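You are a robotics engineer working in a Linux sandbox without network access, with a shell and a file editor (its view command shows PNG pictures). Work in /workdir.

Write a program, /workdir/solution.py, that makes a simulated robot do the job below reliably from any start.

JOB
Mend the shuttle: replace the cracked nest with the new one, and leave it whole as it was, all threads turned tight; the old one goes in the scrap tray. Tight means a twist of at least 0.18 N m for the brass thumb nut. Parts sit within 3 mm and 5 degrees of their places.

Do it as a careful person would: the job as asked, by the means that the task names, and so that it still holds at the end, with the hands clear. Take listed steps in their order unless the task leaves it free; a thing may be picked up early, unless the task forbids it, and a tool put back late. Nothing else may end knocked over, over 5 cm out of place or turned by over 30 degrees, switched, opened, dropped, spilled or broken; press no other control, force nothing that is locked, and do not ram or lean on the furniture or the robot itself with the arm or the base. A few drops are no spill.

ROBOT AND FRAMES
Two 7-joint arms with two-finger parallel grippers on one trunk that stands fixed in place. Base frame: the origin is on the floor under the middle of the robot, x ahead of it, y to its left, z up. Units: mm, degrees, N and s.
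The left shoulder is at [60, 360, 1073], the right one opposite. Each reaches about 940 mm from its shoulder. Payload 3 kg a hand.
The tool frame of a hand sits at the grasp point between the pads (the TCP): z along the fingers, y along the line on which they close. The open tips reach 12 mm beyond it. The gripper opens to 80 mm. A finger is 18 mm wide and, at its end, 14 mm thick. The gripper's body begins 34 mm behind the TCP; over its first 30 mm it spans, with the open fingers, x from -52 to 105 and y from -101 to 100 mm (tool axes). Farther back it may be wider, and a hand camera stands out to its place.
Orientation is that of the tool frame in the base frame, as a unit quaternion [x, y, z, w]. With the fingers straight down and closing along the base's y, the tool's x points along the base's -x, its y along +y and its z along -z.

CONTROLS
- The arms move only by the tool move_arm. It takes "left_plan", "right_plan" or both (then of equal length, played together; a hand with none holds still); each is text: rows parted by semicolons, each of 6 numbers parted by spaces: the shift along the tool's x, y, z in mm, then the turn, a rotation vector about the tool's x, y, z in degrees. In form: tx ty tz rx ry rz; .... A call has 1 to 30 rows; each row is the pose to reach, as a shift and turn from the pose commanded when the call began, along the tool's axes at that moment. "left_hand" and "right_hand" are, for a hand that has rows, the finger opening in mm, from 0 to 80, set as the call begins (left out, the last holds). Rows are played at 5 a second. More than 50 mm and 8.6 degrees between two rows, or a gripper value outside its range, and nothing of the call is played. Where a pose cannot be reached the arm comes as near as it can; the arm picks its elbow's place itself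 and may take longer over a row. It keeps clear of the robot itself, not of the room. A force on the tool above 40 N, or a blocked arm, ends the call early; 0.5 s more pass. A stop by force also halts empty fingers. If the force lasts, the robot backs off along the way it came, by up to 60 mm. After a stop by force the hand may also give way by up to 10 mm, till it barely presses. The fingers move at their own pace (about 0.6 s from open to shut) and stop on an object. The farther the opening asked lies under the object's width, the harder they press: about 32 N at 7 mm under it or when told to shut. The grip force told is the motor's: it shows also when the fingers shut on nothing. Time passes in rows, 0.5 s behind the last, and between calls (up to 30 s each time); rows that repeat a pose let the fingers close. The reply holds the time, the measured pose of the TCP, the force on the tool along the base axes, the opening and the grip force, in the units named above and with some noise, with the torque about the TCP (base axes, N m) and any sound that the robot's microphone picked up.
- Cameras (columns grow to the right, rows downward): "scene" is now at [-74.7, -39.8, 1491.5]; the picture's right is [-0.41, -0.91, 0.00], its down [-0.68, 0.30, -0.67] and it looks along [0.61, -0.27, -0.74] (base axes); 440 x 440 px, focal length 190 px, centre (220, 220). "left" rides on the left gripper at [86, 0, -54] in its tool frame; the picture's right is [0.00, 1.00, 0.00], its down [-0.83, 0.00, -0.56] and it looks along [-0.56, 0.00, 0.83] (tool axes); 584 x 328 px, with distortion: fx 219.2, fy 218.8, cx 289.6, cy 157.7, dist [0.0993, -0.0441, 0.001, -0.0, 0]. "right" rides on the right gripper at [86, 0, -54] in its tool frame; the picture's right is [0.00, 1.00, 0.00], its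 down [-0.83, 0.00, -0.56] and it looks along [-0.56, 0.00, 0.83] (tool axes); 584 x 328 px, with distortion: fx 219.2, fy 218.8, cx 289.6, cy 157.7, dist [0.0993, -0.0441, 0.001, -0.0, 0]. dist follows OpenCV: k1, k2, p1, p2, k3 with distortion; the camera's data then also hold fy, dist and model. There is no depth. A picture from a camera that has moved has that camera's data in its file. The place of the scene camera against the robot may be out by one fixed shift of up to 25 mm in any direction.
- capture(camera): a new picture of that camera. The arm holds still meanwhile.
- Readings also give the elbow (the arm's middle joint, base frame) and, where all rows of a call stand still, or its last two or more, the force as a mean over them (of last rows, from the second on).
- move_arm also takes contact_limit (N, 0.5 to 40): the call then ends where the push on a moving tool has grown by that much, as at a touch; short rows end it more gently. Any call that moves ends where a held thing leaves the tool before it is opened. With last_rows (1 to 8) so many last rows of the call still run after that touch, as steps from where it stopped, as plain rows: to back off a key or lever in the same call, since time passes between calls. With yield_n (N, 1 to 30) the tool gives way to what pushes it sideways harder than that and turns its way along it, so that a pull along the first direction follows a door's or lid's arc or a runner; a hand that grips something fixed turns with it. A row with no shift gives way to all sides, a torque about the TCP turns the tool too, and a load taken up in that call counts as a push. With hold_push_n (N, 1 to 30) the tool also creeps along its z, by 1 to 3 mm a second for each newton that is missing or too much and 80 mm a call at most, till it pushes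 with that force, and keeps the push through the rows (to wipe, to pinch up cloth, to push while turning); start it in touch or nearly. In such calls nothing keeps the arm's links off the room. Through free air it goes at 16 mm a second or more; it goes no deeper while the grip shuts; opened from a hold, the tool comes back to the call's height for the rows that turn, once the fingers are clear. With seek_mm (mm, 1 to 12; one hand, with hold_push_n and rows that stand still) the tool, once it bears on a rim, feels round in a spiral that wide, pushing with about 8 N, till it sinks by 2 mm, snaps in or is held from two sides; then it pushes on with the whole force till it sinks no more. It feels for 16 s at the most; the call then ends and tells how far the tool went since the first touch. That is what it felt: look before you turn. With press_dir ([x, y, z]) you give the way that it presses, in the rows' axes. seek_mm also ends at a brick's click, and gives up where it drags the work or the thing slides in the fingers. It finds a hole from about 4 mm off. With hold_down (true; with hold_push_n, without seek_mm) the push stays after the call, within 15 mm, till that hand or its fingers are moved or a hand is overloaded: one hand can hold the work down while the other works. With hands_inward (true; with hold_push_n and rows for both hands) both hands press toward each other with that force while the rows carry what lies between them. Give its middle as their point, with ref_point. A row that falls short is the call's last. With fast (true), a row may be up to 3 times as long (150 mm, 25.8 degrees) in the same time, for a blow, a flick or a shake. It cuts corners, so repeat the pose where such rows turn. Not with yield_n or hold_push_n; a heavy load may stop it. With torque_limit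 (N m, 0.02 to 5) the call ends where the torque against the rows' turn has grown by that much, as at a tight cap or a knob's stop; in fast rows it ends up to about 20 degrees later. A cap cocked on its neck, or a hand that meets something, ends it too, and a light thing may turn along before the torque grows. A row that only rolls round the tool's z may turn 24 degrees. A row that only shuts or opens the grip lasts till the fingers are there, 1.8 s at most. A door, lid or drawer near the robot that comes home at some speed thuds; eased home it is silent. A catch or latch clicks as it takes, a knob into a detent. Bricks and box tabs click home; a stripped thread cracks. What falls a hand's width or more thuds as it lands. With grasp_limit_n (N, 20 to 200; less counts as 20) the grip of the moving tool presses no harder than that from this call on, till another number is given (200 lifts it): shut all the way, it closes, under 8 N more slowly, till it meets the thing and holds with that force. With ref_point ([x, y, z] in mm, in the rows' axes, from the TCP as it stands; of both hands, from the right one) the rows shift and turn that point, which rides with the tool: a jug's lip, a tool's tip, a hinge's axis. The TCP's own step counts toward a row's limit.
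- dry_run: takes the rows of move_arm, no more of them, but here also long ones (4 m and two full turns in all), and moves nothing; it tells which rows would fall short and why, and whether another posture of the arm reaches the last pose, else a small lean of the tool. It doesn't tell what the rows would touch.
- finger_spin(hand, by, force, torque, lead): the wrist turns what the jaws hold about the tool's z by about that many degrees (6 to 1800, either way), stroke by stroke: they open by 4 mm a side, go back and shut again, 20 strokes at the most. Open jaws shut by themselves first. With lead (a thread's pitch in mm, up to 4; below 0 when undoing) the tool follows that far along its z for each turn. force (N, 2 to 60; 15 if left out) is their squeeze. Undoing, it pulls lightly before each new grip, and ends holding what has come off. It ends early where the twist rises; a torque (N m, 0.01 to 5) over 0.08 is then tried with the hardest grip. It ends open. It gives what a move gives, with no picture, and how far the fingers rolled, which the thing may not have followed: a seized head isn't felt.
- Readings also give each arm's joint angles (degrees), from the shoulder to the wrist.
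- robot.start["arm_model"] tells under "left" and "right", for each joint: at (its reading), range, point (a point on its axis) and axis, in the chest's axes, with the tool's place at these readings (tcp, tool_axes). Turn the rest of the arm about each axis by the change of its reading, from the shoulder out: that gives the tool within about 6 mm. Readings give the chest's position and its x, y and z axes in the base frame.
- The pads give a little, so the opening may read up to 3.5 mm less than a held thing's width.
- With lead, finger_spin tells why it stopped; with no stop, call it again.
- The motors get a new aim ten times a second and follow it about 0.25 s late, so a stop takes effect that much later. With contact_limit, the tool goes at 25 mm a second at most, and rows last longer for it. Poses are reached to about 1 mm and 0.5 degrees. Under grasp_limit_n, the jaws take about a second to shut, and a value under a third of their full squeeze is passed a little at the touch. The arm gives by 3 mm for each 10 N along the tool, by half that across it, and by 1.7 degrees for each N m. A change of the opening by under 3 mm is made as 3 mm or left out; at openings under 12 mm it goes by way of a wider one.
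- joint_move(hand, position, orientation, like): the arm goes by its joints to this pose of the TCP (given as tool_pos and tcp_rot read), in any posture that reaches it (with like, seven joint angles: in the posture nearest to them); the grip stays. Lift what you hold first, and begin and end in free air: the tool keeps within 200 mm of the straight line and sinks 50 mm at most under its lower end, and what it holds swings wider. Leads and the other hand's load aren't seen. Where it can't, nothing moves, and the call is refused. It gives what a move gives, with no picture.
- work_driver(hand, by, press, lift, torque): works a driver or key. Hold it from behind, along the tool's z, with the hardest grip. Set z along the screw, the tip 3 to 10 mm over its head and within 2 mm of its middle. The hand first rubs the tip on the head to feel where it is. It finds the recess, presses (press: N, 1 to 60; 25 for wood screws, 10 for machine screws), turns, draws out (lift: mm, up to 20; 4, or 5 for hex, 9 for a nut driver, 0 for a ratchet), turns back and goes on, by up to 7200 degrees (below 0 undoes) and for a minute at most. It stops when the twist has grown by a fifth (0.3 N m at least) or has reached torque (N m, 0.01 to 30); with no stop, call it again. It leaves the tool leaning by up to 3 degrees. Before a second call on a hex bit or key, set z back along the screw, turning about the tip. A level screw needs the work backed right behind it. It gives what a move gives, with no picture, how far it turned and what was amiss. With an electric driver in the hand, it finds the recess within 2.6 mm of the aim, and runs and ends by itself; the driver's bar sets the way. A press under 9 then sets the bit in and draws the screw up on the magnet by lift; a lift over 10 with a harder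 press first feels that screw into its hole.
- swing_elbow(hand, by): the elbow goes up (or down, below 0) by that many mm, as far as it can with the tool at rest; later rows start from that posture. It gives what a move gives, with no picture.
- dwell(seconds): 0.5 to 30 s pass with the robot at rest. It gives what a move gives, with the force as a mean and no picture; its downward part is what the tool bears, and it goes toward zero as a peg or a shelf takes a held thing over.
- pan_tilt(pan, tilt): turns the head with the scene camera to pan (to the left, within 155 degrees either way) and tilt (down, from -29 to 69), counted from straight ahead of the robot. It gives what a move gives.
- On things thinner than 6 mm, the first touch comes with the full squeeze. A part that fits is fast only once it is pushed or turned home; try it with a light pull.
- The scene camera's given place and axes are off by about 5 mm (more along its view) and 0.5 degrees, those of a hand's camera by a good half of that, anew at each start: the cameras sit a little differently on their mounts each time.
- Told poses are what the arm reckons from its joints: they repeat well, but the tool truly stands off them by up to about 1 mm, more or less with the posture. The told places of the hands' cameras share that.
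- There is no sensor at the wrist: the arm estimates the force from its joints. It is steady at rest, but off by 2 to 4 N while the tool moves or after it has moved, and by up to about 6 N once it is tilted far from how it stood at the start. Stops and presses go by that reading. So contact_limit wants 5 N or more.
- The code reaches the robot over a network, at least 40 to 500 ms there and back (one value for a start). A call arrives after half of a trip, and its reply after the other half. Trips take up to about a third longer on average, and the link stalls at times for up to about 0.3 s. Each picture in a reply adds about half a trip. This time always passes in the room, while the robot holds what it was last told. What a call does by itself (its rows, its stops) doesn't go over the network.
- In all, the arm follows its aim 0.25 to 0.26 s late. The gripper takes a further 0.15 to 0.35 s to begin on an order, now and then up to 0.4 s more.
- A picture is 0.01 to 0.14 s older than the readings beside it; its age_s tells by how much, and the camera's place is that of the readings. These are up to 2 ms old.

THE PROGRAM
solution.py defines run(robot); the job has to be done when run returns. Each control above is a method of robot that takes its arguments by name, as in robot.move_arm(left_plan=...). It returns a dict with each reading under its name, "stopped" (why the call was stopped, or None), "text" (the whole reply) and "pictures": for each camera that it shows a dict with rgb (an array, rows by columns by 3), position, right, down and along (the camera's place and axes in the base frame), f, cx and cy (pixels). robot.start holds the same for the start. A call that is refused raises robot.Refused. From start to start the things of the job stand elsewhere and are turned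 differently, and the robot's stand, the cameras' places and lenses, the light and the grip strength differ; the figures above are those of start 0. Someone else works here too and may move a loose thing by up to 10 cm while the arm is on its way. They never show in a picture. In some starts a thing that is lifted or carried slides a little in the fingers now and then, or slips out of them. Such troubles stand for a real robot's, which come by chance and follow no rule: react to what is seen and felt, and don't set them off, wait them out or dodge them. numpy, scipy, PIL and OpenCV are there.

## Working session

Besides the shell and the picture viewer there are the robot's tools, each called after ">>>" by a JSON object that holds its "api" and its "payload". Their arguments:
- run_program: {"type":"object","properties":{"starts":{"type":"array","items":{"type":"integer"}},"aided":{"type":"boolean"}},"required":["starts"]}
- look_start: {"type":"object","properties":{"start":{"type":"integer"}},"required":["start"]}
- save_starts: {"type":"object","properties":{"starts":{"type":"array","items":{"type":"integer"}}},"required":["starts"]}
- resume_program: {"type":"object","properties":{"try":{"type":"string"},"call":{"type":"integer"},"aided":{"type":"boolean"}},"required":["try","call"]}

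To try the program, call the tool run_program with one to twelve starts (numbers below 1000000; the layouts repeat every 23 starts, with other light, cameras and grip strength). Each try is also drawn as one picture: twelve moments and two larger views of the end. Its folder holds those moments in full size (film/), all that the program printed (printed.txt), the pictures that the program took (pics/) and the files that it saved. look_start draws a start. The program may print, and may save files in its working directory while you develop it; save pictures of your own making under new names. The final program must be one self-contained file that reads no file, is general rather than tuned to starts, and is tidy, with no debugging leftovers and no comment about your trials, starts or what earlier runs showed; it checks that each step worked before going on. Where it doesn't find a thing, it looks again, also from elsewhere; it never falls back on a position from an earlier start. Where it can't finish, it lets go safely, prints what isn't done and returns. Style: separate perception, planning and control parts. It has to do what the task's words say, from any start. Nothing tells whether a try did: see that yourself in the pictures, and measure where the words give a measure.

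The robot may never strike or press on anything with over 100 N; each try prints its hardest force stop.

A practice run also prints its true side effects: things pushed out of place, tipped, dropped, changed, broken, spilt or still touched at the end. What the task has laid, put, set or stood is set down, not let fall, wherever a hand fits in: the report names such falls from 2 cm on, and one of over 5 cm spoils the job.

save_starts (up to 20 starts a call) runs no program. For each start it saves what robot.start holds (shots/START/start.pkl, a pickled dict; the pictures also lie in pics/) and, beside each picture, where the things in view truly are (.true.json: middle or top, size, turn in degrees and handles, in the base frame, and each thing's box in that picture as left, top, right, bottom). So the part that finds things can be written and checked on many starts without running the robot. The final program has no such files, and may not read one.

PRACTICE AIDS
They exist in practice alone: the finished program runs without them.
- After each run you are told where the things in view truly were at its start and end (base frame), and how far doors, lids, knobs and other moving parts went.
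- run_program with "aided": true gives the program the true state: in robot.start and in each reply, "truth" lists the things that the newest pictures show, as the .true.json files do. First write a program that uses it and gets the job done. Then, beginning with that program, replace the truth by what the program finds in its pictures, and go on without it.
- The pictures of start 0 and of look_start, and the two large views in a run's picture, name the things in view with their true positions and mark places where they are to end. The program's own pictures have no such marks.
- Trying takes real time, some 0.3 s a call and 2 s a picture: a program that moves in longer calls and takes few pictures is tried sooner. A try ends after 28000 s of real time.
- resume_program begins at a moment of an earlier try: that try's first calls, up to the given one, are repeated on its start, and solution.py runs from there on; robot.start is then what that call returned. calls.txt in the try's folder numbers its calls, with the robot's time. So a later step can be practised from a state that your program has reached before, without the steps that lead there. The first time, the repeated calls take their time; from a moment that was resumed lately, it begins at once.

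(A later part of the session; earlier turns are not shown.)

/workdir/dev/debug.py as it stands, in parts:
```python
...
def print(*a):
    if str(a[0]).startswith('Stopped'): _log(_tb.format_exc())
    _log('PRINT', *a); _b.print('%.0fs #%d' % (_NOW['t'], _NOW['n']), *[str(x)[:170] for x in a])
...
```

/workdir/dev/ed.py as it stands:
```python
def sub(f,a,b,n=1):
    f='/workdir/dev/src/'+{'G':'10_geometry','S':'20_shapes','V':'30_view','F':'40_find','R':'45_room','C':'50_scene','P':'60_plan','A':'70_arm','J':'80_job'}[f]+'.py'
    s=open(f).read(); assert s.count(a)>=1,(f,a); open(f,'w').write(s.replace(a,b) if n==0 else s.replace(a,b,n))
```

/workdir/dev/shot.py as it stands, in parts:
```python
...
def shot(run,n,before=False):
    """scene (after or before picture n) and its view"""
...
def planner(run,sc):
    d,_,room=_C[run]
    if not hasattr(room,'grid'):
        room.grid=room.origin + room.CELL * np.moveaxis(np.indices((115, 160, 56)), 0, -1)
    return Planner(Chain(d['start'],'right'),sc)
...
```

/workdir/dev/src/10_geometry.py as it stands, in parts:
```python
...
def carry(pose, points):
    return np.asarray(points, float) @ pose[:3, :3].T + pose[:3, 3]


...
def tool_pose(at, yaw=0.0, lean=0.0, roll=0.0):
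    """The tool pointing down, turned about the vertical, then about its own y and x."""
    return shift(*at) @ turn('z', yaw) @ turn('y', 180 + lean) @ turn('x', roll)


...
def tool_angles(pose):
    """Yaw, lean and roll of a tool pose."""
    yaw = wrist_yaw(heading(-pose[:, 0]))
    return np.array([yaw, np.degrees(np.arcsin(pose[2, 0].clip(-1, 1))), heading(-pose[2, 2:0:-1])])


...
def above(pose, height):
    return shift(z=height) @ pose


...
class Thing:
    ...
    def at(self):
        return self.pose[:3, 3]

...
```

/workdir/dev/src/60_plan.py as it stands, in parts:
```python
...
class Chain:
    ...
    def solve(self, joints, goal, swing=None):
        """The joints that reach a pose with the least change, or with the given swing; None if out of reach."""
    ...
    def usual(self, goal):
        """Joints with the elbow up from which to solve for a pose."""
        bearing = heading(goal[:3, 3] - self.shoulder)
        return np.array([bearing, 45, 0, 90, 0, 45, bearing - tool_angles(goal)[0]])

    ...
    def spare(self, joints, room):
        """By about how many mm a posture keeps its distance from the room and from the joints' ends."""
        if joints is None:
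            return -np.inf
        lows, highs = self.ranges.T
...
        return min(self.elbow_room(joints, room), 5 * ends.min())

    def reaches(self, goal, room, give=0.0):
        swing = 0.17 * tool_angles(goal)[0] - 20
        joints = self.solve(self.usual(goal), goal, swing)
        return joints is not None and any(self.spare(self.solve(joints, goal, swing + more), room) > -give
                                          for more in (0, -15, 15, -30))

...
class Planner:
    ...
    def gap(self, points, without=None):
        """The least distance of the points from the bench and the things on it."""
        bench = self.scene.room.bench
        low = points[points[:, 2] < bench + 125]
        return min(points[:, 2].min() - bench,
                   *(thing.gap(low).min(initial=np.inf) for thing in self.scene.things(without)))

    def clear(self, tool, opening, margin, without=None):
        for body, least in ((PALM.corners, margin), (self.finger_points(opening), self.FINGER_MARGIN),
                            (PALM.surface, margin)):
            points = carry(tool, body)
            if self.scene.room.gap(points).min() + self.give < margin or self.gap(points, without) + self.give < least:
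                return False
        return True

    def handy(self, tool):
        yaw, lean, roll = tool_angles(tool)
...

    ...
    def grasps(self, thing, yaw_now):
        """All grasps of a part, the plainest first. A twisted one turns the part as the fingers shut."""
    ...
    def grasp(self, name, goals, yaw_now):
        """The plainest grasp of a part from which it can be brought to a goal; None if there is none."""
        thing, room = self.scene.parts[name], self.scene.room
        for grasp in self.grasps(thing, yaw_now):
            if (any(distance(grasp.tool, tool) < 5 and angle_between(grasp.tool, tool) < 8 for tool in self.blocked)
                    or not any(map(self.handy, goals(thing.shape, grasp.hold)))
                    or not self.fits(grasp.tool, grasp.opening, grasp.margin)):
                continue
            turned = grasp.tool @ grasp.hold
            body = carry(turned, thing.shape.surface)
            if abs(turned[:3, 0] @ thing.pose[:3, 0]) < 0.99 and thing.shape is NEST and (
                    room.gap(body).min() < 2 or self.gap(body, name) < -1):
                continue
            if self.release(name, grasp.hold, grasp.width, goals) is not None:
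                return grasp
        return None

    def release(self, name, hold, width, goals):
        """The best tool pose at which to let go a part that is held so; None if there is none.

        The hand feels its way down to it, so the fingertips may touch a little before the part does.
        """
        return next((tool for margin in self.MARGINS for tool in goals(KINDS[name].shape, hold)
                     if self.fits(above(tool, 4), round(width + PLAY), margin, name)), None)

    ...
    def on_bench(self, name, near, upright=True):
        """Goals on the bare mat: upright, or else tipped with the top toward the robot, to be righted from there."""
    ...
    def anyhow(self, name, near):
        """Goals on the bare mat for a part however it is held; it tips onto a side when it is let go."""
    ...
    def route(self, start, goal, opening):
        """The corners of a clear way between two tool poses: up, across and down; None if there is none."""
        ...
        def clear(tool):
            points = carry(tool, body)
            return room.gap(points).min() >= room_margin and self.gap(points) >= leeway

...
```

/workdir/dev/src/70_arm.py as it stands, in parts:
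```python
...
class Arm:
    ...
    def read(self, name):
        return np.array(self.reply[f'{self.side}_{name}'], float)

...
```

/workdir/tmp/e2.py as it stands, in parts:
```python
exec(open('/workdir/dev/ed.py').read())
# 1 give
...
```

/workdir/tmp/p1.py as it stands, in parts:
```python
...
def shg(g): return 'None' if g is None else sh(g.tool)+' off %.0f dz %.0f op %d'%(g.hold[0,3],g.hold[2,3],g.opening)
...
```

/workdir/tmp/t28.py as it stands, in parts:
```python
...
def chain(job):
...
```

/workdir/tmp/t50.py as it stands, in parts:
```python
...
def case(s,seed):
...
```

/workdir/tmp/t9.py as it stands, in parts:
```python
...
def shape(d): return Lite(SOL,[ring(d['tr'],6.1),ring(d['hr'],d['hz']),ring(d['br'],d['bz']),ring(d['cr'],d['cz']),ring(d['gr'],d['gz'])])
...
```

```bash
cd /workdir && cat > tmp/t53.py <<'EOF'
exec(open('/workdir/tmp/t50.py').read().split("if __name__=='__main__':\n    base")[0])
def why(job):
    sc,pl,th,name=case(*job); cnt=collections.Counter(); out=''; near=tool_pose(th.at+[0,0,100])
    goals=[pl.on_bench(name,near),pl.anyhow(name,near)]
    for g in pl.grasps(th,0):
        t=g.tool
        if np.linalg.norm((t[:3,3]-t[:3,2]*200-pl.chain.shoulder)[:2])>800 or not pl.handy(t): continue
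        if not pl.clear(t,g.opening,g.margin): continue
        js=[pl.chain.solve(pl.chain.usual(t),t,sw) for sw in (-30,-15,0,15,30,45)]
        sp=[pl.chain.spare(j,sc.room) for j in js]
        if max(sp)<-10: continue
        turned=t@g.hold; body=carry(turned,th.shape.surface)
        cnt['n']+=1
        if cnt['n']<7: out+='   %s spare %s reaches %s turned %.0f %.0f rel %s\n'%(shg(g),np.round(sp),pl.chain.reaches(t,sc.room),sc.room.gap(body).min(),pl.gap(body,name),[pl.release(name,g.hold,g.width,c) is not None for c in goals])
    return '%s %s %s\n'%(job,th.at.round(),cnt)+out
if __name__=='__main__':
    with mp.Pool(2) as P:
        for r in P.imap(why,[(1,1007),(4,4005),(15,15000),(15,15001),(15,15003),(17,17004)]): print(r,end='',flush=True)
EOF
time timeout 570 python tmp/t53.py
```

```text
(1, 1007) [ 906. -341.  731.] Counter({'n': 32})
   [ 896. -363.  740.] [ 51. -30.  -0.] off -16 dz 20 op 63 spare [-14.  -8.   0.  -7. -24. -37.] reaches True turned 0 0 rel [True, True]
   [ 896. -363.  737.] [ 51. -30.  -0.] off -18 dz 17 op 56 spare [-19. -12.  -4.  -7. -23. -35.] reaches False turned 0 0 rel [True, True]
   [ 896. -363.  743.] [ 51. -30.  -0.] off -15 dz 22 op 63 spare [-10.  -4.   4.  -8. -25. -39.] reaches True turned 0 0 rel [True, True]
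   [ 896. -363.  737.] [ 37. -20.  -0.] off -21 dz 14 op 72 spare [-25. -16.  -9.  -6. -10. -18.] reaches False turned -6 0 rel [True, True]
   [ 891. -373.  737.] [ 51. -30.  -0.] off -28 dz 23 op 56 spare [  3.   9.   4. -14. -34. -49.] reaches True turned -6 0 rel [True, True]
   [ 896. -363.  740.] [ 51. -30.  -0.] off -16 dz 20 op 56 spare [-14.  -8.   0.  -7. -24. -37.] reaches True turned 0 0 rel [True, True]
(4, 4005) [ 875. -158.  732.] Counter({'n': 1})
   [ 888. -115.  747.] [212.  30.  -0.] off -46 dz -10 op 80 spare [-81. -61. -27.   9.   2.  -9.] reaches True turned 36 -2 rel [True, True]
(15, 15000) [ 882. -146.  732.] Counter()
(15, 15001) [ 940. -229.  732.] Counter({'n': 20})
   [ 911. -263.  747.] [ 36. -30.  -0.] off -31 dz 35 op 56 spare [-8. -0.  9. 15. 13.  4.] reaches True turned -6 0 rel [True, True]
   [ 917. -256.  738.] [202.  30.  -0.] off 28 dz 23 op 72 spare [-76. -57. -24.   1.  -7. -18.] reaches True turned -6 0 rel [True, True]
   [ 911. -263.  738.] [202.  30.  -0.] off 36 dz 28 op 72 spare [-98. -75. -36.  18.  18.   5.] reaches True turned -6 0 rel [True, True]
   [ 917. -256.  738.] [202.  40.  -0.] off 24 dz 28 op 72 spare [-171. -156. -120.  -40.   14.   -1.] reaches True turned -6 0 rel [True, True]
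   [ 924. -247.  741.] [202.  40.  -0.] off 13 dz 22 op 72 spare [-138. -124.  -91.  -26.    9.   -5.] reaches True turned -6 -0 rel [True, True]
   [ 917. -256.  741.] [202.  30.  -0.] off 27 dz 26 op 72 spare [-78. -58. -25.   6.  -2. -12.] reaches True turned -6 0 rel [True, True]
(15, 15003) [ 918. -163.  732.] Counter()
(17, 17004) [ 912. -395.  732.] Counter({'n': 5})
   [ 912. -395.  741.] [ 34. -30.  -0.] off 4 dz 8 op 72 spare [-32. -24. -14.  -9. -24. -33.] reaches False turned 0 0 rel [True, True]
   [ 912. -395.  744.] [ 34. -30.  -0.] off 6 dz 10 op 72 spare [-26. -18.  -9. -10. -26. -35.] reaches False turned 0 0 rel [True, True]
   [ 912. -395.  747.] [ 34. -30.  -0.] off 8 dz 13 op 72 spare [-21. -13.  -4. -11. -27. -38.] reaches False turned 0 0 rel [True, True]
   [ 924. -373.  747.] [ 20. -30.  -0.] off 28 dz 1 op 80 spare [-27. -18.  -8.  -3. -11. -18.] reaches False turned 12 0 rel [True, True]
   [ 924. -373.  747.] [ 20. -30.  -0.] off 28 dz 1 op 80 spare [-27. -18.  -8.  -3. -11. -18.] reaches False turned 12 0 rel [True, True]
real	0m15.032s
user	0m28.462s
sys	0m0.426s
```

```bash
cd /workdir && python - <<'EOF'
exec(open('/workdir/dev/ed.py').read())
sub('P','room.gap(body).min() < 2 or self.gap(body, name) < -1','room.gap(body + [0, 0, 30]).min() < 0 or self.gap(body, name) < -2')
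EOF
time timeout 570 python tmp/t50.py 0 0 "[(1,1007),(4,4005),(15,15001),(17,17004)]"; python - <<'EOF'
exec(open('/workdir/dev/shot.py').read())
run='033_start107'
sc,v=shot(run,133); pl=planner(run,sc); name='new nest'
for c in (pl.on_studs,pl.on_bench(name,v.tool)):
    t=time.time(); g=pl.grasp(name,c,0); print(g and (g.tool[:3,3].round(),tool_angles(g.tool).round(),g.opening),time.time()-t)
t=pl.release(name,g.hold,40,c); print(t[:3,3].round(),tool_angles(t).round())
r=pl.route(v.tool,above(g.tool,55),80); print([(c[:3,3].round(),tool_angles(c).round()) for c in r])
EOF
```

```text
(1, 1007) [ 906. -341.] h65 r846 wall 199 U [ 896. -363.  740.] [ 51. -30.  -0.] off -16 dz 20 op 63 5s
(4, 4005) [ 875. -158.] h73 r840 wall 431 U [ 888. -115.  747.] [212.  30.  -0.] off -46 dz -10 op 80 15s
(15, 15001) [ 940. -229.] h49 r889 wall 310 U [ 911. -263.  747.] [ 36. -30.  -0.] off -31 dz 35 op 56 18s
(17, 17004) [ 912. -395.] h62 r853 wall 147 STUCK 53s
[('STUCK', 1), ('U', 3)]
None 4.5581581592559814
(array([ 906., -173.,  744.]), array([190.,  30.,  -0.]), 72) 23.028873443603516
[ 782. -370.  744.] [60. 30. -0.]
[(array([ 824., -151.,  870.]), array([ -0., -15.,   0.])), (array([ 824., -151.,  870.]), array([ -0., -15.,   0.])), (array([ 824., -151.,  870.]), array([190.,  30.,  -0.])), (array([ 906., -173.,  799.]), array([190.,  30.,  -0.])), (array([ 906., -173.,  799.]), array([190.,  30.,  -0.])), (array([ 906., -173.,  799.]), array([190.,  30.,  -0.]))]
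real	1m10.554s
user	1m34.077s
sys	0m0.463s
```

```bash
cd /workdir && cat dev/debug.py; cat dev/inject.py
```

```text
# ---------------------------------------------------------------- practice logging (not part of the final program)
import pickle as _pickle, time as _time, traceback as _tb, builtins as _b
_LOG, _SHOTS, _NOW = [], [], {'t': 0.0, 'n': 0, 'truth': None}
np.set_printoptions(precision=1, suppress=True, linewidth=250)
def _log(*a): _LOG.append('%6.1f #%d ' % (_NOW['t'], _NOW['n']) + ' '.join(map(str, a)))
def print(*a):
    if str(a[0]).startswith('Stopped'): _log(_tb.format_exc())
    _log('PRINT', *a); _b.print('%.0fs #%d' % (_NOW['t'], _NOW['n']), *[str(x)[:170] for x in a])
def _p(pose): return '%s %s' % (pose[:3, 3], tool_angles(pose))
def _t(pose): return '%s h%.1f t%.1f' % (pose[:3, 3], heading(pose[:, 0]), tilt_of(pose))
class _Robot:
    def __init__(s, r): s._r, s.start, s.Refused = r, r.start, r.Refused
    def __getattr__(s, name):
        def call(**kw):
            try: rep = getattr(s._r, name)(**kw)
            except s.Refused as e:
                _log('REFUSED', name, e); raise
            _NOW['n'] += 1; _NOW['t'] = rep.get('time', _NOW['t'])
            if rep.get('truth'): _NOW['truth'] = rep['truth']
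            if name != 'capture':
                k = {a: (b.count(';') + 1 if a.endswith('plan') else b) for a, b in kw.items() if a not in ('position', 'orientation', 'like', 'hand')}
                skip = ('left_', 'right_', 'chest', 'head pan', 'time', 'right joints', 'left joints')
                extra = ' | '.join(l for l in rep['text'].split('\n') if not l.startswith(skip))
                P = frame(rep['right_tool_pos'], Rotation.from_quat(rep['right_tcp_rot']).as_matrix().T)
                _log('  ', name[:5], ' '.join('%s=%s' % (a.replace('right_', ''), round(b, 2)) for a, b in k.items()), '->', _p(P), 'w', rep['right_width'], 'g', rep['right_grasp_force'],
                     'F', rep['right_contact_force'], 'Tz', rep['right_torque'][2], 'j3,4', rep['right_joint angles'][2:4], 'ey', rep['right_elbow'][1], extra[:160])
            return rep
        return call
def _wrap(cls, name, show=None, before=False):
    f = getattr(cls, name)
    def g(self, *a, **k):
        if before: _log(name.upper(), *[x for x in a if isinstance(x, (str, int, float))])
        t0 = _time.process_time(); r = f(self, *a, **k)
        if show: _log('   .', name, show(self, r, *a), '(%.1fs)' % (_time.process_time() - t0))
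        return r
    g.__name__ = name
    setattr(cls, name, g)
def _sight(self, r, *a): return '%s %.2f %s' % (self.kind.colour, r.grade, r.thing and _t(r.thing.pose))
for _n in ('survey', 'hunt', 'examine', 'pick_up', 'push_free', 'set_down', 'set_aside', 'lay_down', 'back_off'): _wrap(Worker, _n, before=True)
for _n in ('unscrew', 'park', 'start_thread', 'tighten', 'nip_up', 'scrap', 'fit', 'inspect', 'withdraw', 'seek'): _wrap(Mending, _n, before=True)
_wrap(Worker, 'touch_down', lambda s, r, *a: '%.1f' % r)
_wrap(Scene, 'gauge', lambda s, r, *a: '%s %s' % (a[0], r if r is None else round(r, 1)))
_wrap(Scene, 'identify', lambda s, r, *a: '%s %s' % (a[0], r and _t(s.parts[a[0]].pose)))
_wrap(Planner, 'grasp', lambda s, r, *a: r and '%s %s off %s op %d' % (a[0], _p(r.tool), r.hold[:3, 3], r.opening))
_wrap(Search, 'anywhere', _sight)
_wrap(Search, 'in_hand', lambda s, r, *a: '%.2f %s axis %s' % (r.grade, (inverse(s.views[-1].tool) @ r.thing.pose)[:3, 3], (inverse(s.views[-1].tool) @ r.thing.pose)[:3, 2] * 57.3))
_GR = []
_refine, _anywhere = Search.refine, Search.anywhere
def _refine2(self, pose, free=False):
    r = _refine(self, pose, free)
    if not getattr(self, 'inner', False): _GR.append('%s %.2f' % (self.kind.colour, r.grade))
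    return r
def _anywhere2(self, *a, **k):
    self.inner = True
    try: return _anywhere(self, *a, **k)
    finally: self.inner = False
Search.refine, Search.anywhere = _refine2, _anywhere2
_fit_shuttle = fit_shuttle
def fit_shuttle(views, pose, *a, **k):
    r = _fit_shuttle(views, pose, *a, **k)
    if len(views) == 1: _GR.append('shuttle %.2f %s' % (r[1], _t(r[0])))
    return r
def _snap(s, view):
    _SHOTS.append(dict(n=_NOW['n'], tool=view.tool, opening=view.opening, error=s.camera.error, cast=s.camera.cast, shuttle=s.shuttle.pose,
                       parts={n: t.pose for n, t in s.parts.items()}, mounted=set(s.mounted), held=s.held, hold=s.hold, missing=dict(s.missing)))
    out = ', '.join(_GR); _GR.clear()
    if _NOW['truth']:
        names = {'tray': 'scrap tray', 'old nest': 'cracked nest', 'new nest': 'new nest'}
        est = {n: t.pose for n, t in s.parts.items()}
        if s.held: est[s.held] = view.tool @ s.hold
        for n, pose in est.items():
            c = carry(pose, [0, 0, 20 if n == 'tray' else -3 if n in NUTS else 0])
            tr = [np.array(t['centre']) for t in _NOW['truth'] if t['name'] == names.get(n, 'brass thumb nut') and 'centre' in t]
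            if tr:
                e = min((c - t for t in tr), key=np.linalg.norm)
                if np.abs(e).max() > 1.3 and (n not in NUTS or len(tr) == 2 or np.abs(e).max() < 30): out += ' ERR %s %s' % (n, e)
    return out
_wrap(Scene, 'observe', lambda s, r, view: _snap(s, view))
_wrap(Scene, 'set_up', lambda s, r, views, _: _snap(s, views[-1]) + ' ' + _t(s.shuttle.pose) + ' ' + str({n: _t(t.pose) for n, t in s.parts.items()}))
_init = Mending.__init__
def _init2(self, robot): _init(self, robot); _NOW['job'] = self
Mending.__init__ = _init2
_run = run
def run(robot):
    try: _run(_Robot(robot))
    except Exception:
        _b.print(_tb.format_exc()); _log(_tb.format_exc())
    finally:
        open('log.txt', 'w').write('\n'.join(_LOG) + '\n')
        room = _NOW['job'].scene.room
        room = room and {k: (v.astype(np.float16) if k == 'gaps' else v) for k, v in room.__dict__.items() if k != 'grid'}
        _pickle.dump(dict(shots=_SHOTS, room=room, start={k: v for k, v in robot.start.items() if k != 'pictures'}), open('shots.pkl', 'wb'))
# ---------------------------------------------------------------- practice only: let go of parts in mid-carry
_WANT = {'old nest': 1, 'new nest': 1, 'first nut': 1, 'second nut': 1}
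_RNG = {}
_move = Worker.move
def _move2(self, poses, opening=None, **limits):
    name = self.scene.held
    if 'r' not in _RNG: _RNG['r'] = np.random.default_rng(int(self.arm.robot.start['pictures']['scene']['rgb'].sum()) % 100003 if 'pictures' in self.arm.robot.start else 0)
    rng = _RNG['r']
    if name and _WANT.get(name) and not limits and len(poses) >= 5 and distance(poses[0], poses[-1]) > 70 and (name not in NUTS or rng.random() < 0.6):
        _WANT[name] -= 1
        k = int(rng.integers(1, len(poses) - 1))
        _move(self, poses[:k], opening)
        _log('INJECT', name, k, len(poses), self.arm.pose[:3, 3])
        self.arm.play(poses[k:k + 1] * 2, self.arm.width + 25)
        self.arm.play([above(self.arm.aim, 25)])
        self.arm.set_fingers(0); self.arm.set_fingers(0)
        self.checked('the held thing left the tool')
    return _move(self, poses, opening, **limits)
Worker.move = _move2
```

```bash
cd /workdir && awk 'length>120 {print FILENAME": "FNR": "length}' dev/src/*.py; wc -l dev/src/*.py; cat dev/build.py; ls runs | tail -5
```

```text
    7 dev/src/00_head.py
  236 dev/src/10_geometry.py
   94 dev/src/20_shapes.py
  186 dev/src/30_view.py
  216 dev/src/40_find.py
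   86 dev/src/45_room.py
  154 dev/src/50_scene.py
  418 dev/src/60_plan.py
   90 dev/src/70_arm.py
  540 dev/src/80_job.py
 2027 total
import glob,sys
src=''.join(open(f).read() for f in sorted(glob.glob('/workdir/dev/src/*.py')))
extra=''.join('\n\n'+open('/workdir/dev/'+n+'.py').read() for n in sys.argv[1:])
open('/workdir/solution.py','w').write(src+extra)
print(len(src.splitlines()),'lines',sys.argv[1:])
032_start110
032_start111
033_start104
033_start107
033_start109
```

```bash
cd /workdir && cat dev/src/00_head.py dev/src/60_plan.py
```

```text
"""Mends the shuttle: takes off the thumb nuts, scraps the cracked nest, fits the new one and tightens the nuts.

The right arm does the work and sees with its hand camera. Perception fits known
shapes to edges and colours and keeps a map of the scene; planning chooses grasps,
places and routes that are clear; control takes the steps and checks each of them.
"""



# =============================================================================
# Planning: the arm's postures
# =============================================================================

class Chain:
    """The joints of an arm. The third one swings the elbow, and names the posture."""

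    ELBOW, WRIST = 3, 4

    def __init__(self, start, side):
        model, chest = start['arm_model'][side], frame(start['chest position'], start['chest axes'])
        self.readings, self.ranges = np.array(model['at'], float), np.array(model['range'], float)
        self.points = carry(chest, model['point'])
        self.axes = np.array([chest[:3, :3] @ axis / np.linalg.norm(axis) for axis in model['axis']])
        self.tool = chest @ frame(model['tcp'], model['tool_axes'])
        self.shoulder = self.points[1]

    def forward(self, joints):
        """The tool's pose, and a point and the axis of each joint."""
        pose, points, axes = np.eye(4), [], []
        for point, axis, angle in zip(self.points, self.axes, joints - self.readings):
            points.append(carry(pose, point))
            axes.append(pose[:3, :3] @ axis)
            pose = pose @ nudge([*point, *axis * angle]) @ shift(*-point)
        return pose @ self.tool, np.array(points), np.array(axes)

    def solve(self, joints, goal, swing=None):
        """The joints that reach a pose with the least change, or with the given swing; None if out of reach."""
        joints = np.array(joints, float)
        if swing is not None:
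            joints[2] = swing
        for _ in range(20):
            tool, points, axes = self.forward(joints)
            miss = np.r_[(goal - tool)[:3, 3] / 300, cv2.Rodrigues(goal[:3, :3] @ tool[:3, :3].T)[0][:, 0]]
            if np.linalg.norm(miss) < 1e-4:
                return joints
            slopes = np.vstack([np.cross(axes, tool[:3, 3] - points).T / 300, axes.T])
            slopes[:, 2] *= swing is None
            step = slopes.T @ np.linalg.solve(slopes @ slopes.T + 1e-4 * np.eye(6), miss)
            joints += np.degrees(step) * min(1.0, 0.4 / np.abs(step).max())
        return None

    def usual(self, goal):
        """Joints with the elbow up from which to solve for a pose."""
        bearing = heading(goal[:3, 3] - self.shoulder)
        return np.array([bearing, 45, 0, 90, 0, 45, bearing - tool_angles(goal)[0]])

    def elbow_room(self, joints, room):
        """By how many mm the elbow and the wrist keep their distance from the room."""
        return (room.gap(self.forward(joints)[1][[self.ELBOW, self.WRIST]]) - (150, 85)).min()

    def spare(self, joints, room):
        """By about how many mm a posture keeps its distance from the room and from the joints' ends."""
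        if joints is None:
            return -np.inf
        lows, highs = self.ranges.T
        ends = np.r_[joints - lows - 6, highs - 6 - joints, joints[3] - 41, 60 - abs(joints[2])]
        return min(self.elbow_room(joints, room), 5 * ends.min())

    def reaches(self, goal, room, give=0.0):
        swing = 0.17 * tool_angles(goal)[0] - 20
        joints = self.solve(self.usual(goal), goal, swing)
        return joints is not None and any(self.spare(self.solve(joints, goal, swing + more), room) > -give
                                          for more in (0, -15, 15, -30))

    def stretches_to(self, goal):
        """Whether the arm gets to a pose at all before its elbow is straight."""
        joints = self.solve(self.usual(goal), goal, 0.0)
        return joints is not None and joints[3] > 36

    def posture_for(self, joints, start, path, room):
        """A better posture in which to begin a path; None if the present one will do."""
        def least_spare(posture):
            least = 0.0
            for pose in path:
                posture = None if posture is None else self.solve(posture, pose)
                least = min(least, self.spare(posture, room))
            return least

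        best, best_spare = None, least_spare(joints) + 3
        for change in (-12, 12, -24, 24, -36, 36):
            if best_spare >= 0:
                break
            other = self.solve(joints, start, joints[2] + change)
            if self.spare(other, room) >= min(0.0, self.spare(joints, room)) and least_spare(other) > best_spare:
                best, best_spare = other, least_spare(other)
        return best

    def clear_part(self, joints, path, room):
        """As much of a path as can be gone from a posture before the arm comes too close to the room."""
        least = min(-12.0, self.elbow_room(joints, room) - 1)
        for count, pose in enumerate(path):
            reached = self.solve(joints, pose)
            joints = joints if reached is None else reached
            if self.elbow_room(joints, room) < least:
                return path[:count]
        return path


# =============================================================================
# Planning: grasps, places and routes
# =============================================================================

Grip = collections.namedtuple('Grip', 'pose closing width rises')
Grasp = collections.namedtuple('Grasp', 'tool hold opening width margin')

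PLAY = 12.0             # how much wider than a part the fingers open to let it go
RISE = 3.0              # how far above a part's middle the TCP holds it
STROKE = (-100, 120)    # the widest turn of the hand on a nut


class Planner:
    """Chooses tool poses that the arm reaches and at which the hand is clear.

    Goals are functions that list, for a part's shape and its pose in the hand,
    the tool poses at which it could be let go, the best first.
    """

    MARGINS = (12.0, 5.0)
    FINGER_MARGIN = 2.2

    def __init__(self, chain, scene):
        self.chain, self.scene = chain, scene
        self.blocked = []    # grasps on the way to which the hand met something

    @property
    def give(self):
        """Limits give a little once a part is in the hand, since it never sits there quite as planned."""
        return 2.0 if self.scene.held else 0.0

    @staticmethod
    @functools.lru_cache
    def finger_points(opening):
        return np.vstack([carry(finger.pose, FINGER.surface) for finger in fingers_at(opening)])

    def gap(self, points, without=None):
        """The least distance of the points from the bench and the things on it."""
        bench = self.scene.room.bench
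        low = points[points[:, 2] < bench + 125]
        return min(points[:, 2].min() - bench,
                   *(thing.gap(low).min(initial=np.inf) for thing in self.scene.things(without)))

    def clear(self, tool, opening, margin, without=None):
        for body, least in ((PALM.corners, margin), (self.finger_points(opening), self.FINGER_MARGIN),
                            (PALM.surface, margin)):
            points = carry(tool, body)
            if self.scene.room.gap(points).min() + self.give < margin or self.gap(points, without) + self.give < least:
                return False
        return True

    def handy(self, tool):
        yaw, lean, roll = tool_angles(tool)
        return max(-126 - yaw, yaw - 216, -50 - lean, lean - 55, abs(roll) - 30) <= 1.5 * self.give

    def fits(self, tool, opening, margin, without=None):
        return (self.handy(tool) and self.clear(tool, opening, margin, without)
                and self.chain.reaches(tool, self.scene.room, 4 * self.give))

    # ----- grasps

    @staticmethod
    def grips(thing):
        """The ways to close on a part, for each of the poses in which it looks alike."""
        if thing.shape is NUT:
            axis = thing.pose[:3, 2]
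            across = np.cross(axis, [1, 0, 0] if abs(axis[2]) > 0.95 else [0, 0, 1])
            across /= np.linalg.norm(across)
            first = frame(thing.at, [np.cross(across, axis), across, axis])
            poses = [first @ turn('z', spin) for spin in range(0, 360, 15)]
            return [Grip(pose, pose[:3, 1], NUT_WIDTH, (RISE, 4.5, 6, 9, 11.5)) for pose in poses]
        poses, rises = [thing.pose, thing.pose @ turn('z', 180)], (RISE, 6, 9, 12, 15, 19, 23)
        grips = ([Grip(pose, pose[:3, 1], NEST_WIDTH, rises) for pose in poses]
                 + [Grip(thing.pose, side * thing.pose[:3, 2], 2 * NEST_DROP, rises) for side in (1, -1)])
        if np.abs(thing.pose[2, 1:3]).min() > 0.15:    # it leans, and may be taken by two edges
            level = turn('z', heading(thing.pose[:, 0]))[:3, 1]
            width = np.ptp(carry(thing.pose, NEST.corners) @ level)
            grips += [Grip(thing.pose, side * level, width, (RISE, 5.5, 8)) for side in (1, -1)]
        return grips

    def grasps(self, thing, yaw_now):
        """All grasps of a part, the plainest first. A twisted one turns the part as the fingers shut."""
        long = thing.shape is NEST
        choices = []
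        offsets = (0, -12, 12, -24, 24, -36, 36, -45, 45) if long else [0]
        places = [(grip, carry(grip.pose, [offset, 0, 0]) + [0, 0, rise], abs(offset) / 8 + rise / 2)
                  for grip in self.grips(thing) if abs(grip.closing[2]) < 0.45
                  for rise in grip.rises for offset in offsets]
        for ((pose, closing, width, _), at, cost), lean, twist, cramped in itertools.product(
                [place for place in places if not long or thing.gap(place[1]) < 3.5],
                (0, 10, -10, 20, -20, -30, 30, 40, -40, 48, -48),
                (0, 14, -14, 28, -28, 42, -42) if long else [0],
                (False, True)):
            yaw = wrist_yaw(heading(closing) - 90 + twist)
            cost += (abs(lean) / 8 + abs(twist) / 3 + 3 * cramped + 20 * abs(closing[2])
                     + abs(yaw - yaw_now) / 150 + max(0, abs(yaw - 10) - 100) / 15)
            choices.append((cost, pose, closing, width, at, lean, twist, cramped))
        for _, pose, closing, width, at, lean, twist, cramped in sorted(choices, key=lambda choice: choice[0]):
            square = tool_pose(at, heading(closing) - 90, 0, -np.degrees(np.arcsin(closing[2]))) @ turn('y', lean)
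            across = width / np.cos(np.radians(twist)) + 18 * np.tan(np.radians(abs(twist)))
            yield Grasp(spun(square, twist, at), inverse(square) @ pose,
                        min(round(across + (10 if cramped else 17)), OPEN), width, self.MARGINS[cramped])

    def grasp(self, name, goals, yaw_now):
        """The plainest grasp of a part from which it can be brought to a goal; None if there is none."""
        thing, room = self.scene.parts[name], self.scene.room
        for grasp in self.grasps(thing, yaw_now):
            if (any(distance(grasp.tool, tool) < 5 and angle_between(grasp.tool, tool) < 8 for tool in self.blocked)
                    or not any(map(self.handy, goals(thing.shape, grasp.hold)))
                    or not self.fits(grasp.tool, grasp.opening, grasp.margin)):
                continue
            turned = grasp.tool @ grasp.hold
            body = carry(turned, thing.shape.surface)
            if abs(turned[:3, 0] @ thing.pose[:3, 0]) < 0.99 and thing.shape is NEST and (
                    room.gap(body + [0, 0, 30]).min() < 0 or self.gap(body, name) < -2):
                continue
            if self.release(name, grasp.hold, grasp.width, goals) is not None:
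                return grasp
        return None

    def release(self, name, hold, width, goals):
        """The best tool pose at which to let go a part that is held so; None if there is none.

        The hand feels its way down to it, so the fingertips may touch a little before the part does.
        """
        return next((tool for margin in self.MARGINS for tool in goals(KINDS[name].shape, hold)
                     if self.fits(above(tool, 4), round(width + PLAY), margin, name)), None)

    def lanes(self, name):
        """Directions and lengths by which a part could be pushed to have more room round it, the best first."""
        thing, lanes = self.scene.parts[name], []
        body, foot = carry(thing.pose, thing.shape.surface), np.r_[thing.at[:2], self.scene.room.bench]

        def roominess(point):
            """For the fingers low down and for the palm higher up, less what is too far out for the arm."""
            too_far = max(0.0, np.linalg.norm((point - self.chain.shoulder)[:2]) - 800)
            return np.minimum(self.spare_round(name, point + [[0, 0, 0], [0, 0, 32]]), (25, 70)).sum() - 2 * too_far

        for angle in heading(thing.pose[:, 0]) + np.arange(0, 360, 15 if name in NUTS else 90):
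            way = turn('z', angle)[:3, 0]
            for length in range(10, 131, 10):
                if self.gap(body + way * length, name) < -3 or self.scene.room.gap(body + way * length).min() < 0:
                    break
                gain = roominess(foot + way * length) - roominess(foot)
                if gain > 15:
                    lanes.append((length / 5 - gain, angle, length))
        return [lane[1:] for lane in sorted(lanes)]

    def push(self, name):
        """The first and the last pose of a push with shut fingers along a lane; None if there is none."""
        thing = self.scene.parts[name]
        body = carry(thing.pose, thing.shape.surface)

        @functools.cache
        def starts(angle, margin):
            way = turn('z', angle)[:3, 0]
            rear = body[body @ way < (body @ way).min() + 4].mean(0)
            yaws = sorted((wrist_yaw(angle + quarter) for quarter in (0, 90, 180, 270)), key=abs)
            heights = np.arange(thing.highest() + 9, rear[2], -4)[::-1]
            tools = (tool_pose([*(rear - way * back)[:2], z], yaw, lean)
                     for lean, z, back, yaw in itertools.product((0, -20, 20, -35, 35), heights, (14, 19, 24), yaws))
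            return [tool for tool in tools if self.fits(tool, 0, margin)]

        for margin, (angle, length) in itertools.product((self.MARGINS[-1], self.FINGER_MARGIN), self.lanes(name)):
            for start in starts(angle, margin):
                end = shift(*turn('z', angle)[:3, 0] * (length + 5)) @ start
                if (self.fits(end, 0, margin, name)
                        and all(self.clear(tool, 0, margin, name) for tool in glide(start, end, 8))):
                    return start, end
        return None

    # ----- goals

    @staticmethod
    def askew(shape, hold):
        """Whether a nest is held by two edges and not by two faces."""
        return shape is NEST and np.abs(hold[1, :3]).max() < 0.99

    def spare_round(self, name, points):
        """How much bare mat would be left round a part at each of these points."""
        gaps = [thing.gap(points + [0, 0, 6]) for thing in self.scene.things(name)]
        radius = np.linalg.norm(KINDS[name].shape.corners[:, :2], axis=1).max()
        return np.min([self.scene.room.bare_radius(points), *gaps], axis=0) - radius

    def spots(self, name, near):
        """A few bare places on the mat for a part, each with room for the hand."""
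        room = self.scene.room
        points = room.grid[::3, ::3, 0].reshape(-1, 3)
        spare = self.spare_round(name, points)
        shortfalls = [50 - spare, 140 - room.wall_gap(points), 140 - room.gap(points + [0, 0, 60]),
                      np.linalg.norm((points - self.chain.shoulder)[:, :2], axis=1) - 720]
        cost = np.linalg.norm(points - near, axis=1) + 6 * np.maximum(0, shortfalls).sum(0)
        chosen = []
        for point in points[np.argsort(cost)][spare[np.argsort(cost)] > 8]:
            if len(chosen) < 5 and all(np.linalg.norm(point - other) > 40 for other in chosen):
                chosen.append(point)
        return chosen

    def on_bench(self, name, near, upright=True):
        """Goals on the bare mat: upright, or else tipped with the top toward the robot, to be righted from there."""
        slack = (0, 6, -6, 12, -12, 20, -20) if name in NUTS else (0, 4, -4, 8, -8)
        tips = slack if upright else [side * 90 + more for more in slack for side in (1, -1)]
        spots, yaw_now = self.spots(name, near[:3, 3]), tool_angles(near)[0]

        def awkwardness(tool, hold):
            return abs(tool_angles(tool)[0] - yaw_now) if upright else (tool @ hold)[0, 2]

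        def goals(shape, hold):
            for tip in () if self.askew(shape, hold) else tips:
                tool = above(turn('y', tip) @ inverse(hold), -Thing(shape, turn('y', tip)).lowest())
                tool = turn('z', -tool_angles(tool)[0]) @ tool
                if self.handy(tool) and carry(tool, PALM.corners)[:, 2].min() > 0:
                    tools = sorted((turn('z', yaw) @ tool for yaw in [yaw_now, *range(-90, 181, 30)]),
                                   key=lambda turned: awkwardness(turned, hold))
                    yield from (shift(*spot) @ turned for spot in spots if self.spare_round(name, spot[None])[0] > 5
                                for turned in tools[:None if upright else 5])
        return goals

    def anyhow(self, name, near):
        """Goals on the bare mat for a part however it is held; it tips onto a side when it is let go."""
        spots, yaw_now = self.spots(name, near[:3, 3]), tool_angles(near)[0]

        def goals(shape, hold):
            for lean, spot, yaw in itertools.product((0, 20, -20, 40), spots, (yaw_now, 0, 60, -60)):
                tool = tool_pose(spot, yaw, lean)
                yield above(tool, spot[2] - Thing(shape, tool @ hold).lowest())
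        return goals

    def in_tray(self, shape, hold):
        """Goals for a nest flat on the tray's floor."""
        tray = self.scene.parts['tray'].pose @ shift(z=TRAY_FLOOR)
        for rest in OLD_KIND.rests[:4]:
            if (rest @ inverse(hold))[2, 2] < -0.6 and not self.askew(shape, hold):
                tools = [tray @ shift(x) @ turn('z', end + skew) @ rest @ inverse(hold)
                         for x, skew in ((0, 0), (-13, 0), (13, 0), (0, 15), (0, -15)) for end in (0, 180)]
                yield from sorted(tools, key=lambda tool: abs(tool_angles(tool)[0] - 10) > 95)

    def on_studs(self, shape, hold):
        """Goals for a nest on the shuttle; it has to be held squarely and near its middle to be pushed home."""
        if abs(hold[0, 3]) < 16 + self.give and hold[2, 2] < 0.01 * self.give - 0.92 and abs(hold[1, 0]) < 0.025:
            tools = [self.scene.seat('new nest') @ turn('z', end) @ inverse(hold) for end in (0, 180)]
            yield from sorted(tools, key=lambda tool: abs(tool_angles(tool)[0] - 10))

    def on_thread(self, name):
        """Goals for a nut, held straight, at the beginning of its stud's thread and of a stroke."""
        yaw = self.stroke(name)[1]

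        def goals(shape, hold):
            if abs(hold[0, 3]) < 3.5 and -1 < hold[2, 3] < 8 and hold[2, 2] < -0.99:
                place = self.scene.seat(name)[:3, 3] + [0, 0, THREAD]
                yield shift(*place) @ turn('z', yaw - tool_angles(inverse(hold))[0]) @ inverse(hold)
        return goals

    def stroke(self, name):
        """The widest range of yaw in which the hand can turn a nut."""
        place = self.scene.seat(name)[:3, 3] + [0, 0, RISE + 1]
        runs = itertools.groupby(range(STROKE[0], STROKE[1] + 1, 10), lambda yaw: self.clear(
            tool_pose(place, yaw), NUT_WIDTH + PLAY, self.MARGINS[-1], name))
        yaws = max((list(run) for clear, run in runs if clear), key=len, default=[0])
        if yaws[-1] - yaws[0] < 40:
            raise Trouble(f'there is no room to turn the {name}')
        return yaws[0], yaws[-1]

    def viewpoints(self, place, height):
        """Tool poses at a height over the bench from which the camera looks at a place, each from another side."""
        for yaws in ((0, 15, -15), (55, 40, 70), (-55, -40, -70), (105, 120, 90), (-100, -90), (165, 150, 180)):
            for lean, yaw in itertools.product((0, -15, 15, 30), yaws):
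                tool = tool_pose((0, 0, self.scene.room.bench + height), yaw, lean)
                eye = tool @ CAMERA_SEAT
                aim = eye[:3, 3] + eye[:3, 2] * (place[2] - eye[2, 3]) / eye[2, 2]
                tool = shift(*place - aim) @ tool
                if self.fits(tool, OPEN, self.MARGINS[0]):
                    yield tool
                    break

    # ----- routes

    def route(self, start, goal, opening):
        """The corners of a clear way between two tool poses: up, across and down; None if there is none."""
        scene, room = self.scene, self.scene.room
        body = [PALM.surface, self.finger_points(round(opening))]
        if scene.held:
            body.append(carry(scene.hold, KINDS[scene.held].shape.surface))
        body = np.vstack(body)

        def raised(tool, level):
            return above(tool, max(0.0, room.bench + level - carry(tool, body)[:, 2].min()))

        def drawn_in(tool, from_wall, reach):
            """The tool at least so far from the wall, and at most so far out from the shoulder."""
            tool = shift(*room.wall[:3] * max(0.0, from_wall - room.wall_gap(tool[:3, 3]))) @ tool
            out = (tool[:3, 3] - self.chain.shoulder)[:2]
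            return shift(*out * min(0.0, reach / np.linalg.norm(out) - 1)) @ tool

        def clear(tool):
            points = carry(tool, body)
            return room.gap(points).min() >= room_margin and self.gap(points) >= leeway

        def ways(level, limits):
            """Turning on the way, or only at its end, or only at its beginning."""
            first, last = raised(start, level), raised(goal, level)
            a, b = drawn_in(first, *limits), drawn_in(last, *limits)
            across = shift(*(b - a)[:3, 3])
            for middle in ([], [raised(across @ a, level)], [raised(inverse(across) @ b, level)]):
                yield [first, a, *middle, b, last]

        leeway = 22 if scene.held and scene.held not in NUTS else 5    # a nest may tip in the fingers
        room_margin = min(11.0, *(room.wall_gap(carry(tool, body)).min() for tool in (start, goal))) - 1
        choices = [(level + detour, level, limits) for level in range(72 if scene.missing else 48, 260, 12)
                   for detour, limits in ((0, (0, np.inf)), (30, (150, np.inf)), (120, (150, 600)))]
        for _, level, limits in sorted(choices):
            for corners in ways(level, limits):
                legs = [leg for leg in itertools.pairwise(corners) if not np.allclose(*leg)]
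                if (all(clear(tool) for leg in legs for tool in glide(*leg, 10, 5))
                        and all(self.chain.stretches_to(tool) for leg in legs for tool in glide(*leg, 45, 12))):
                    return corners + [goal]
        return None
```

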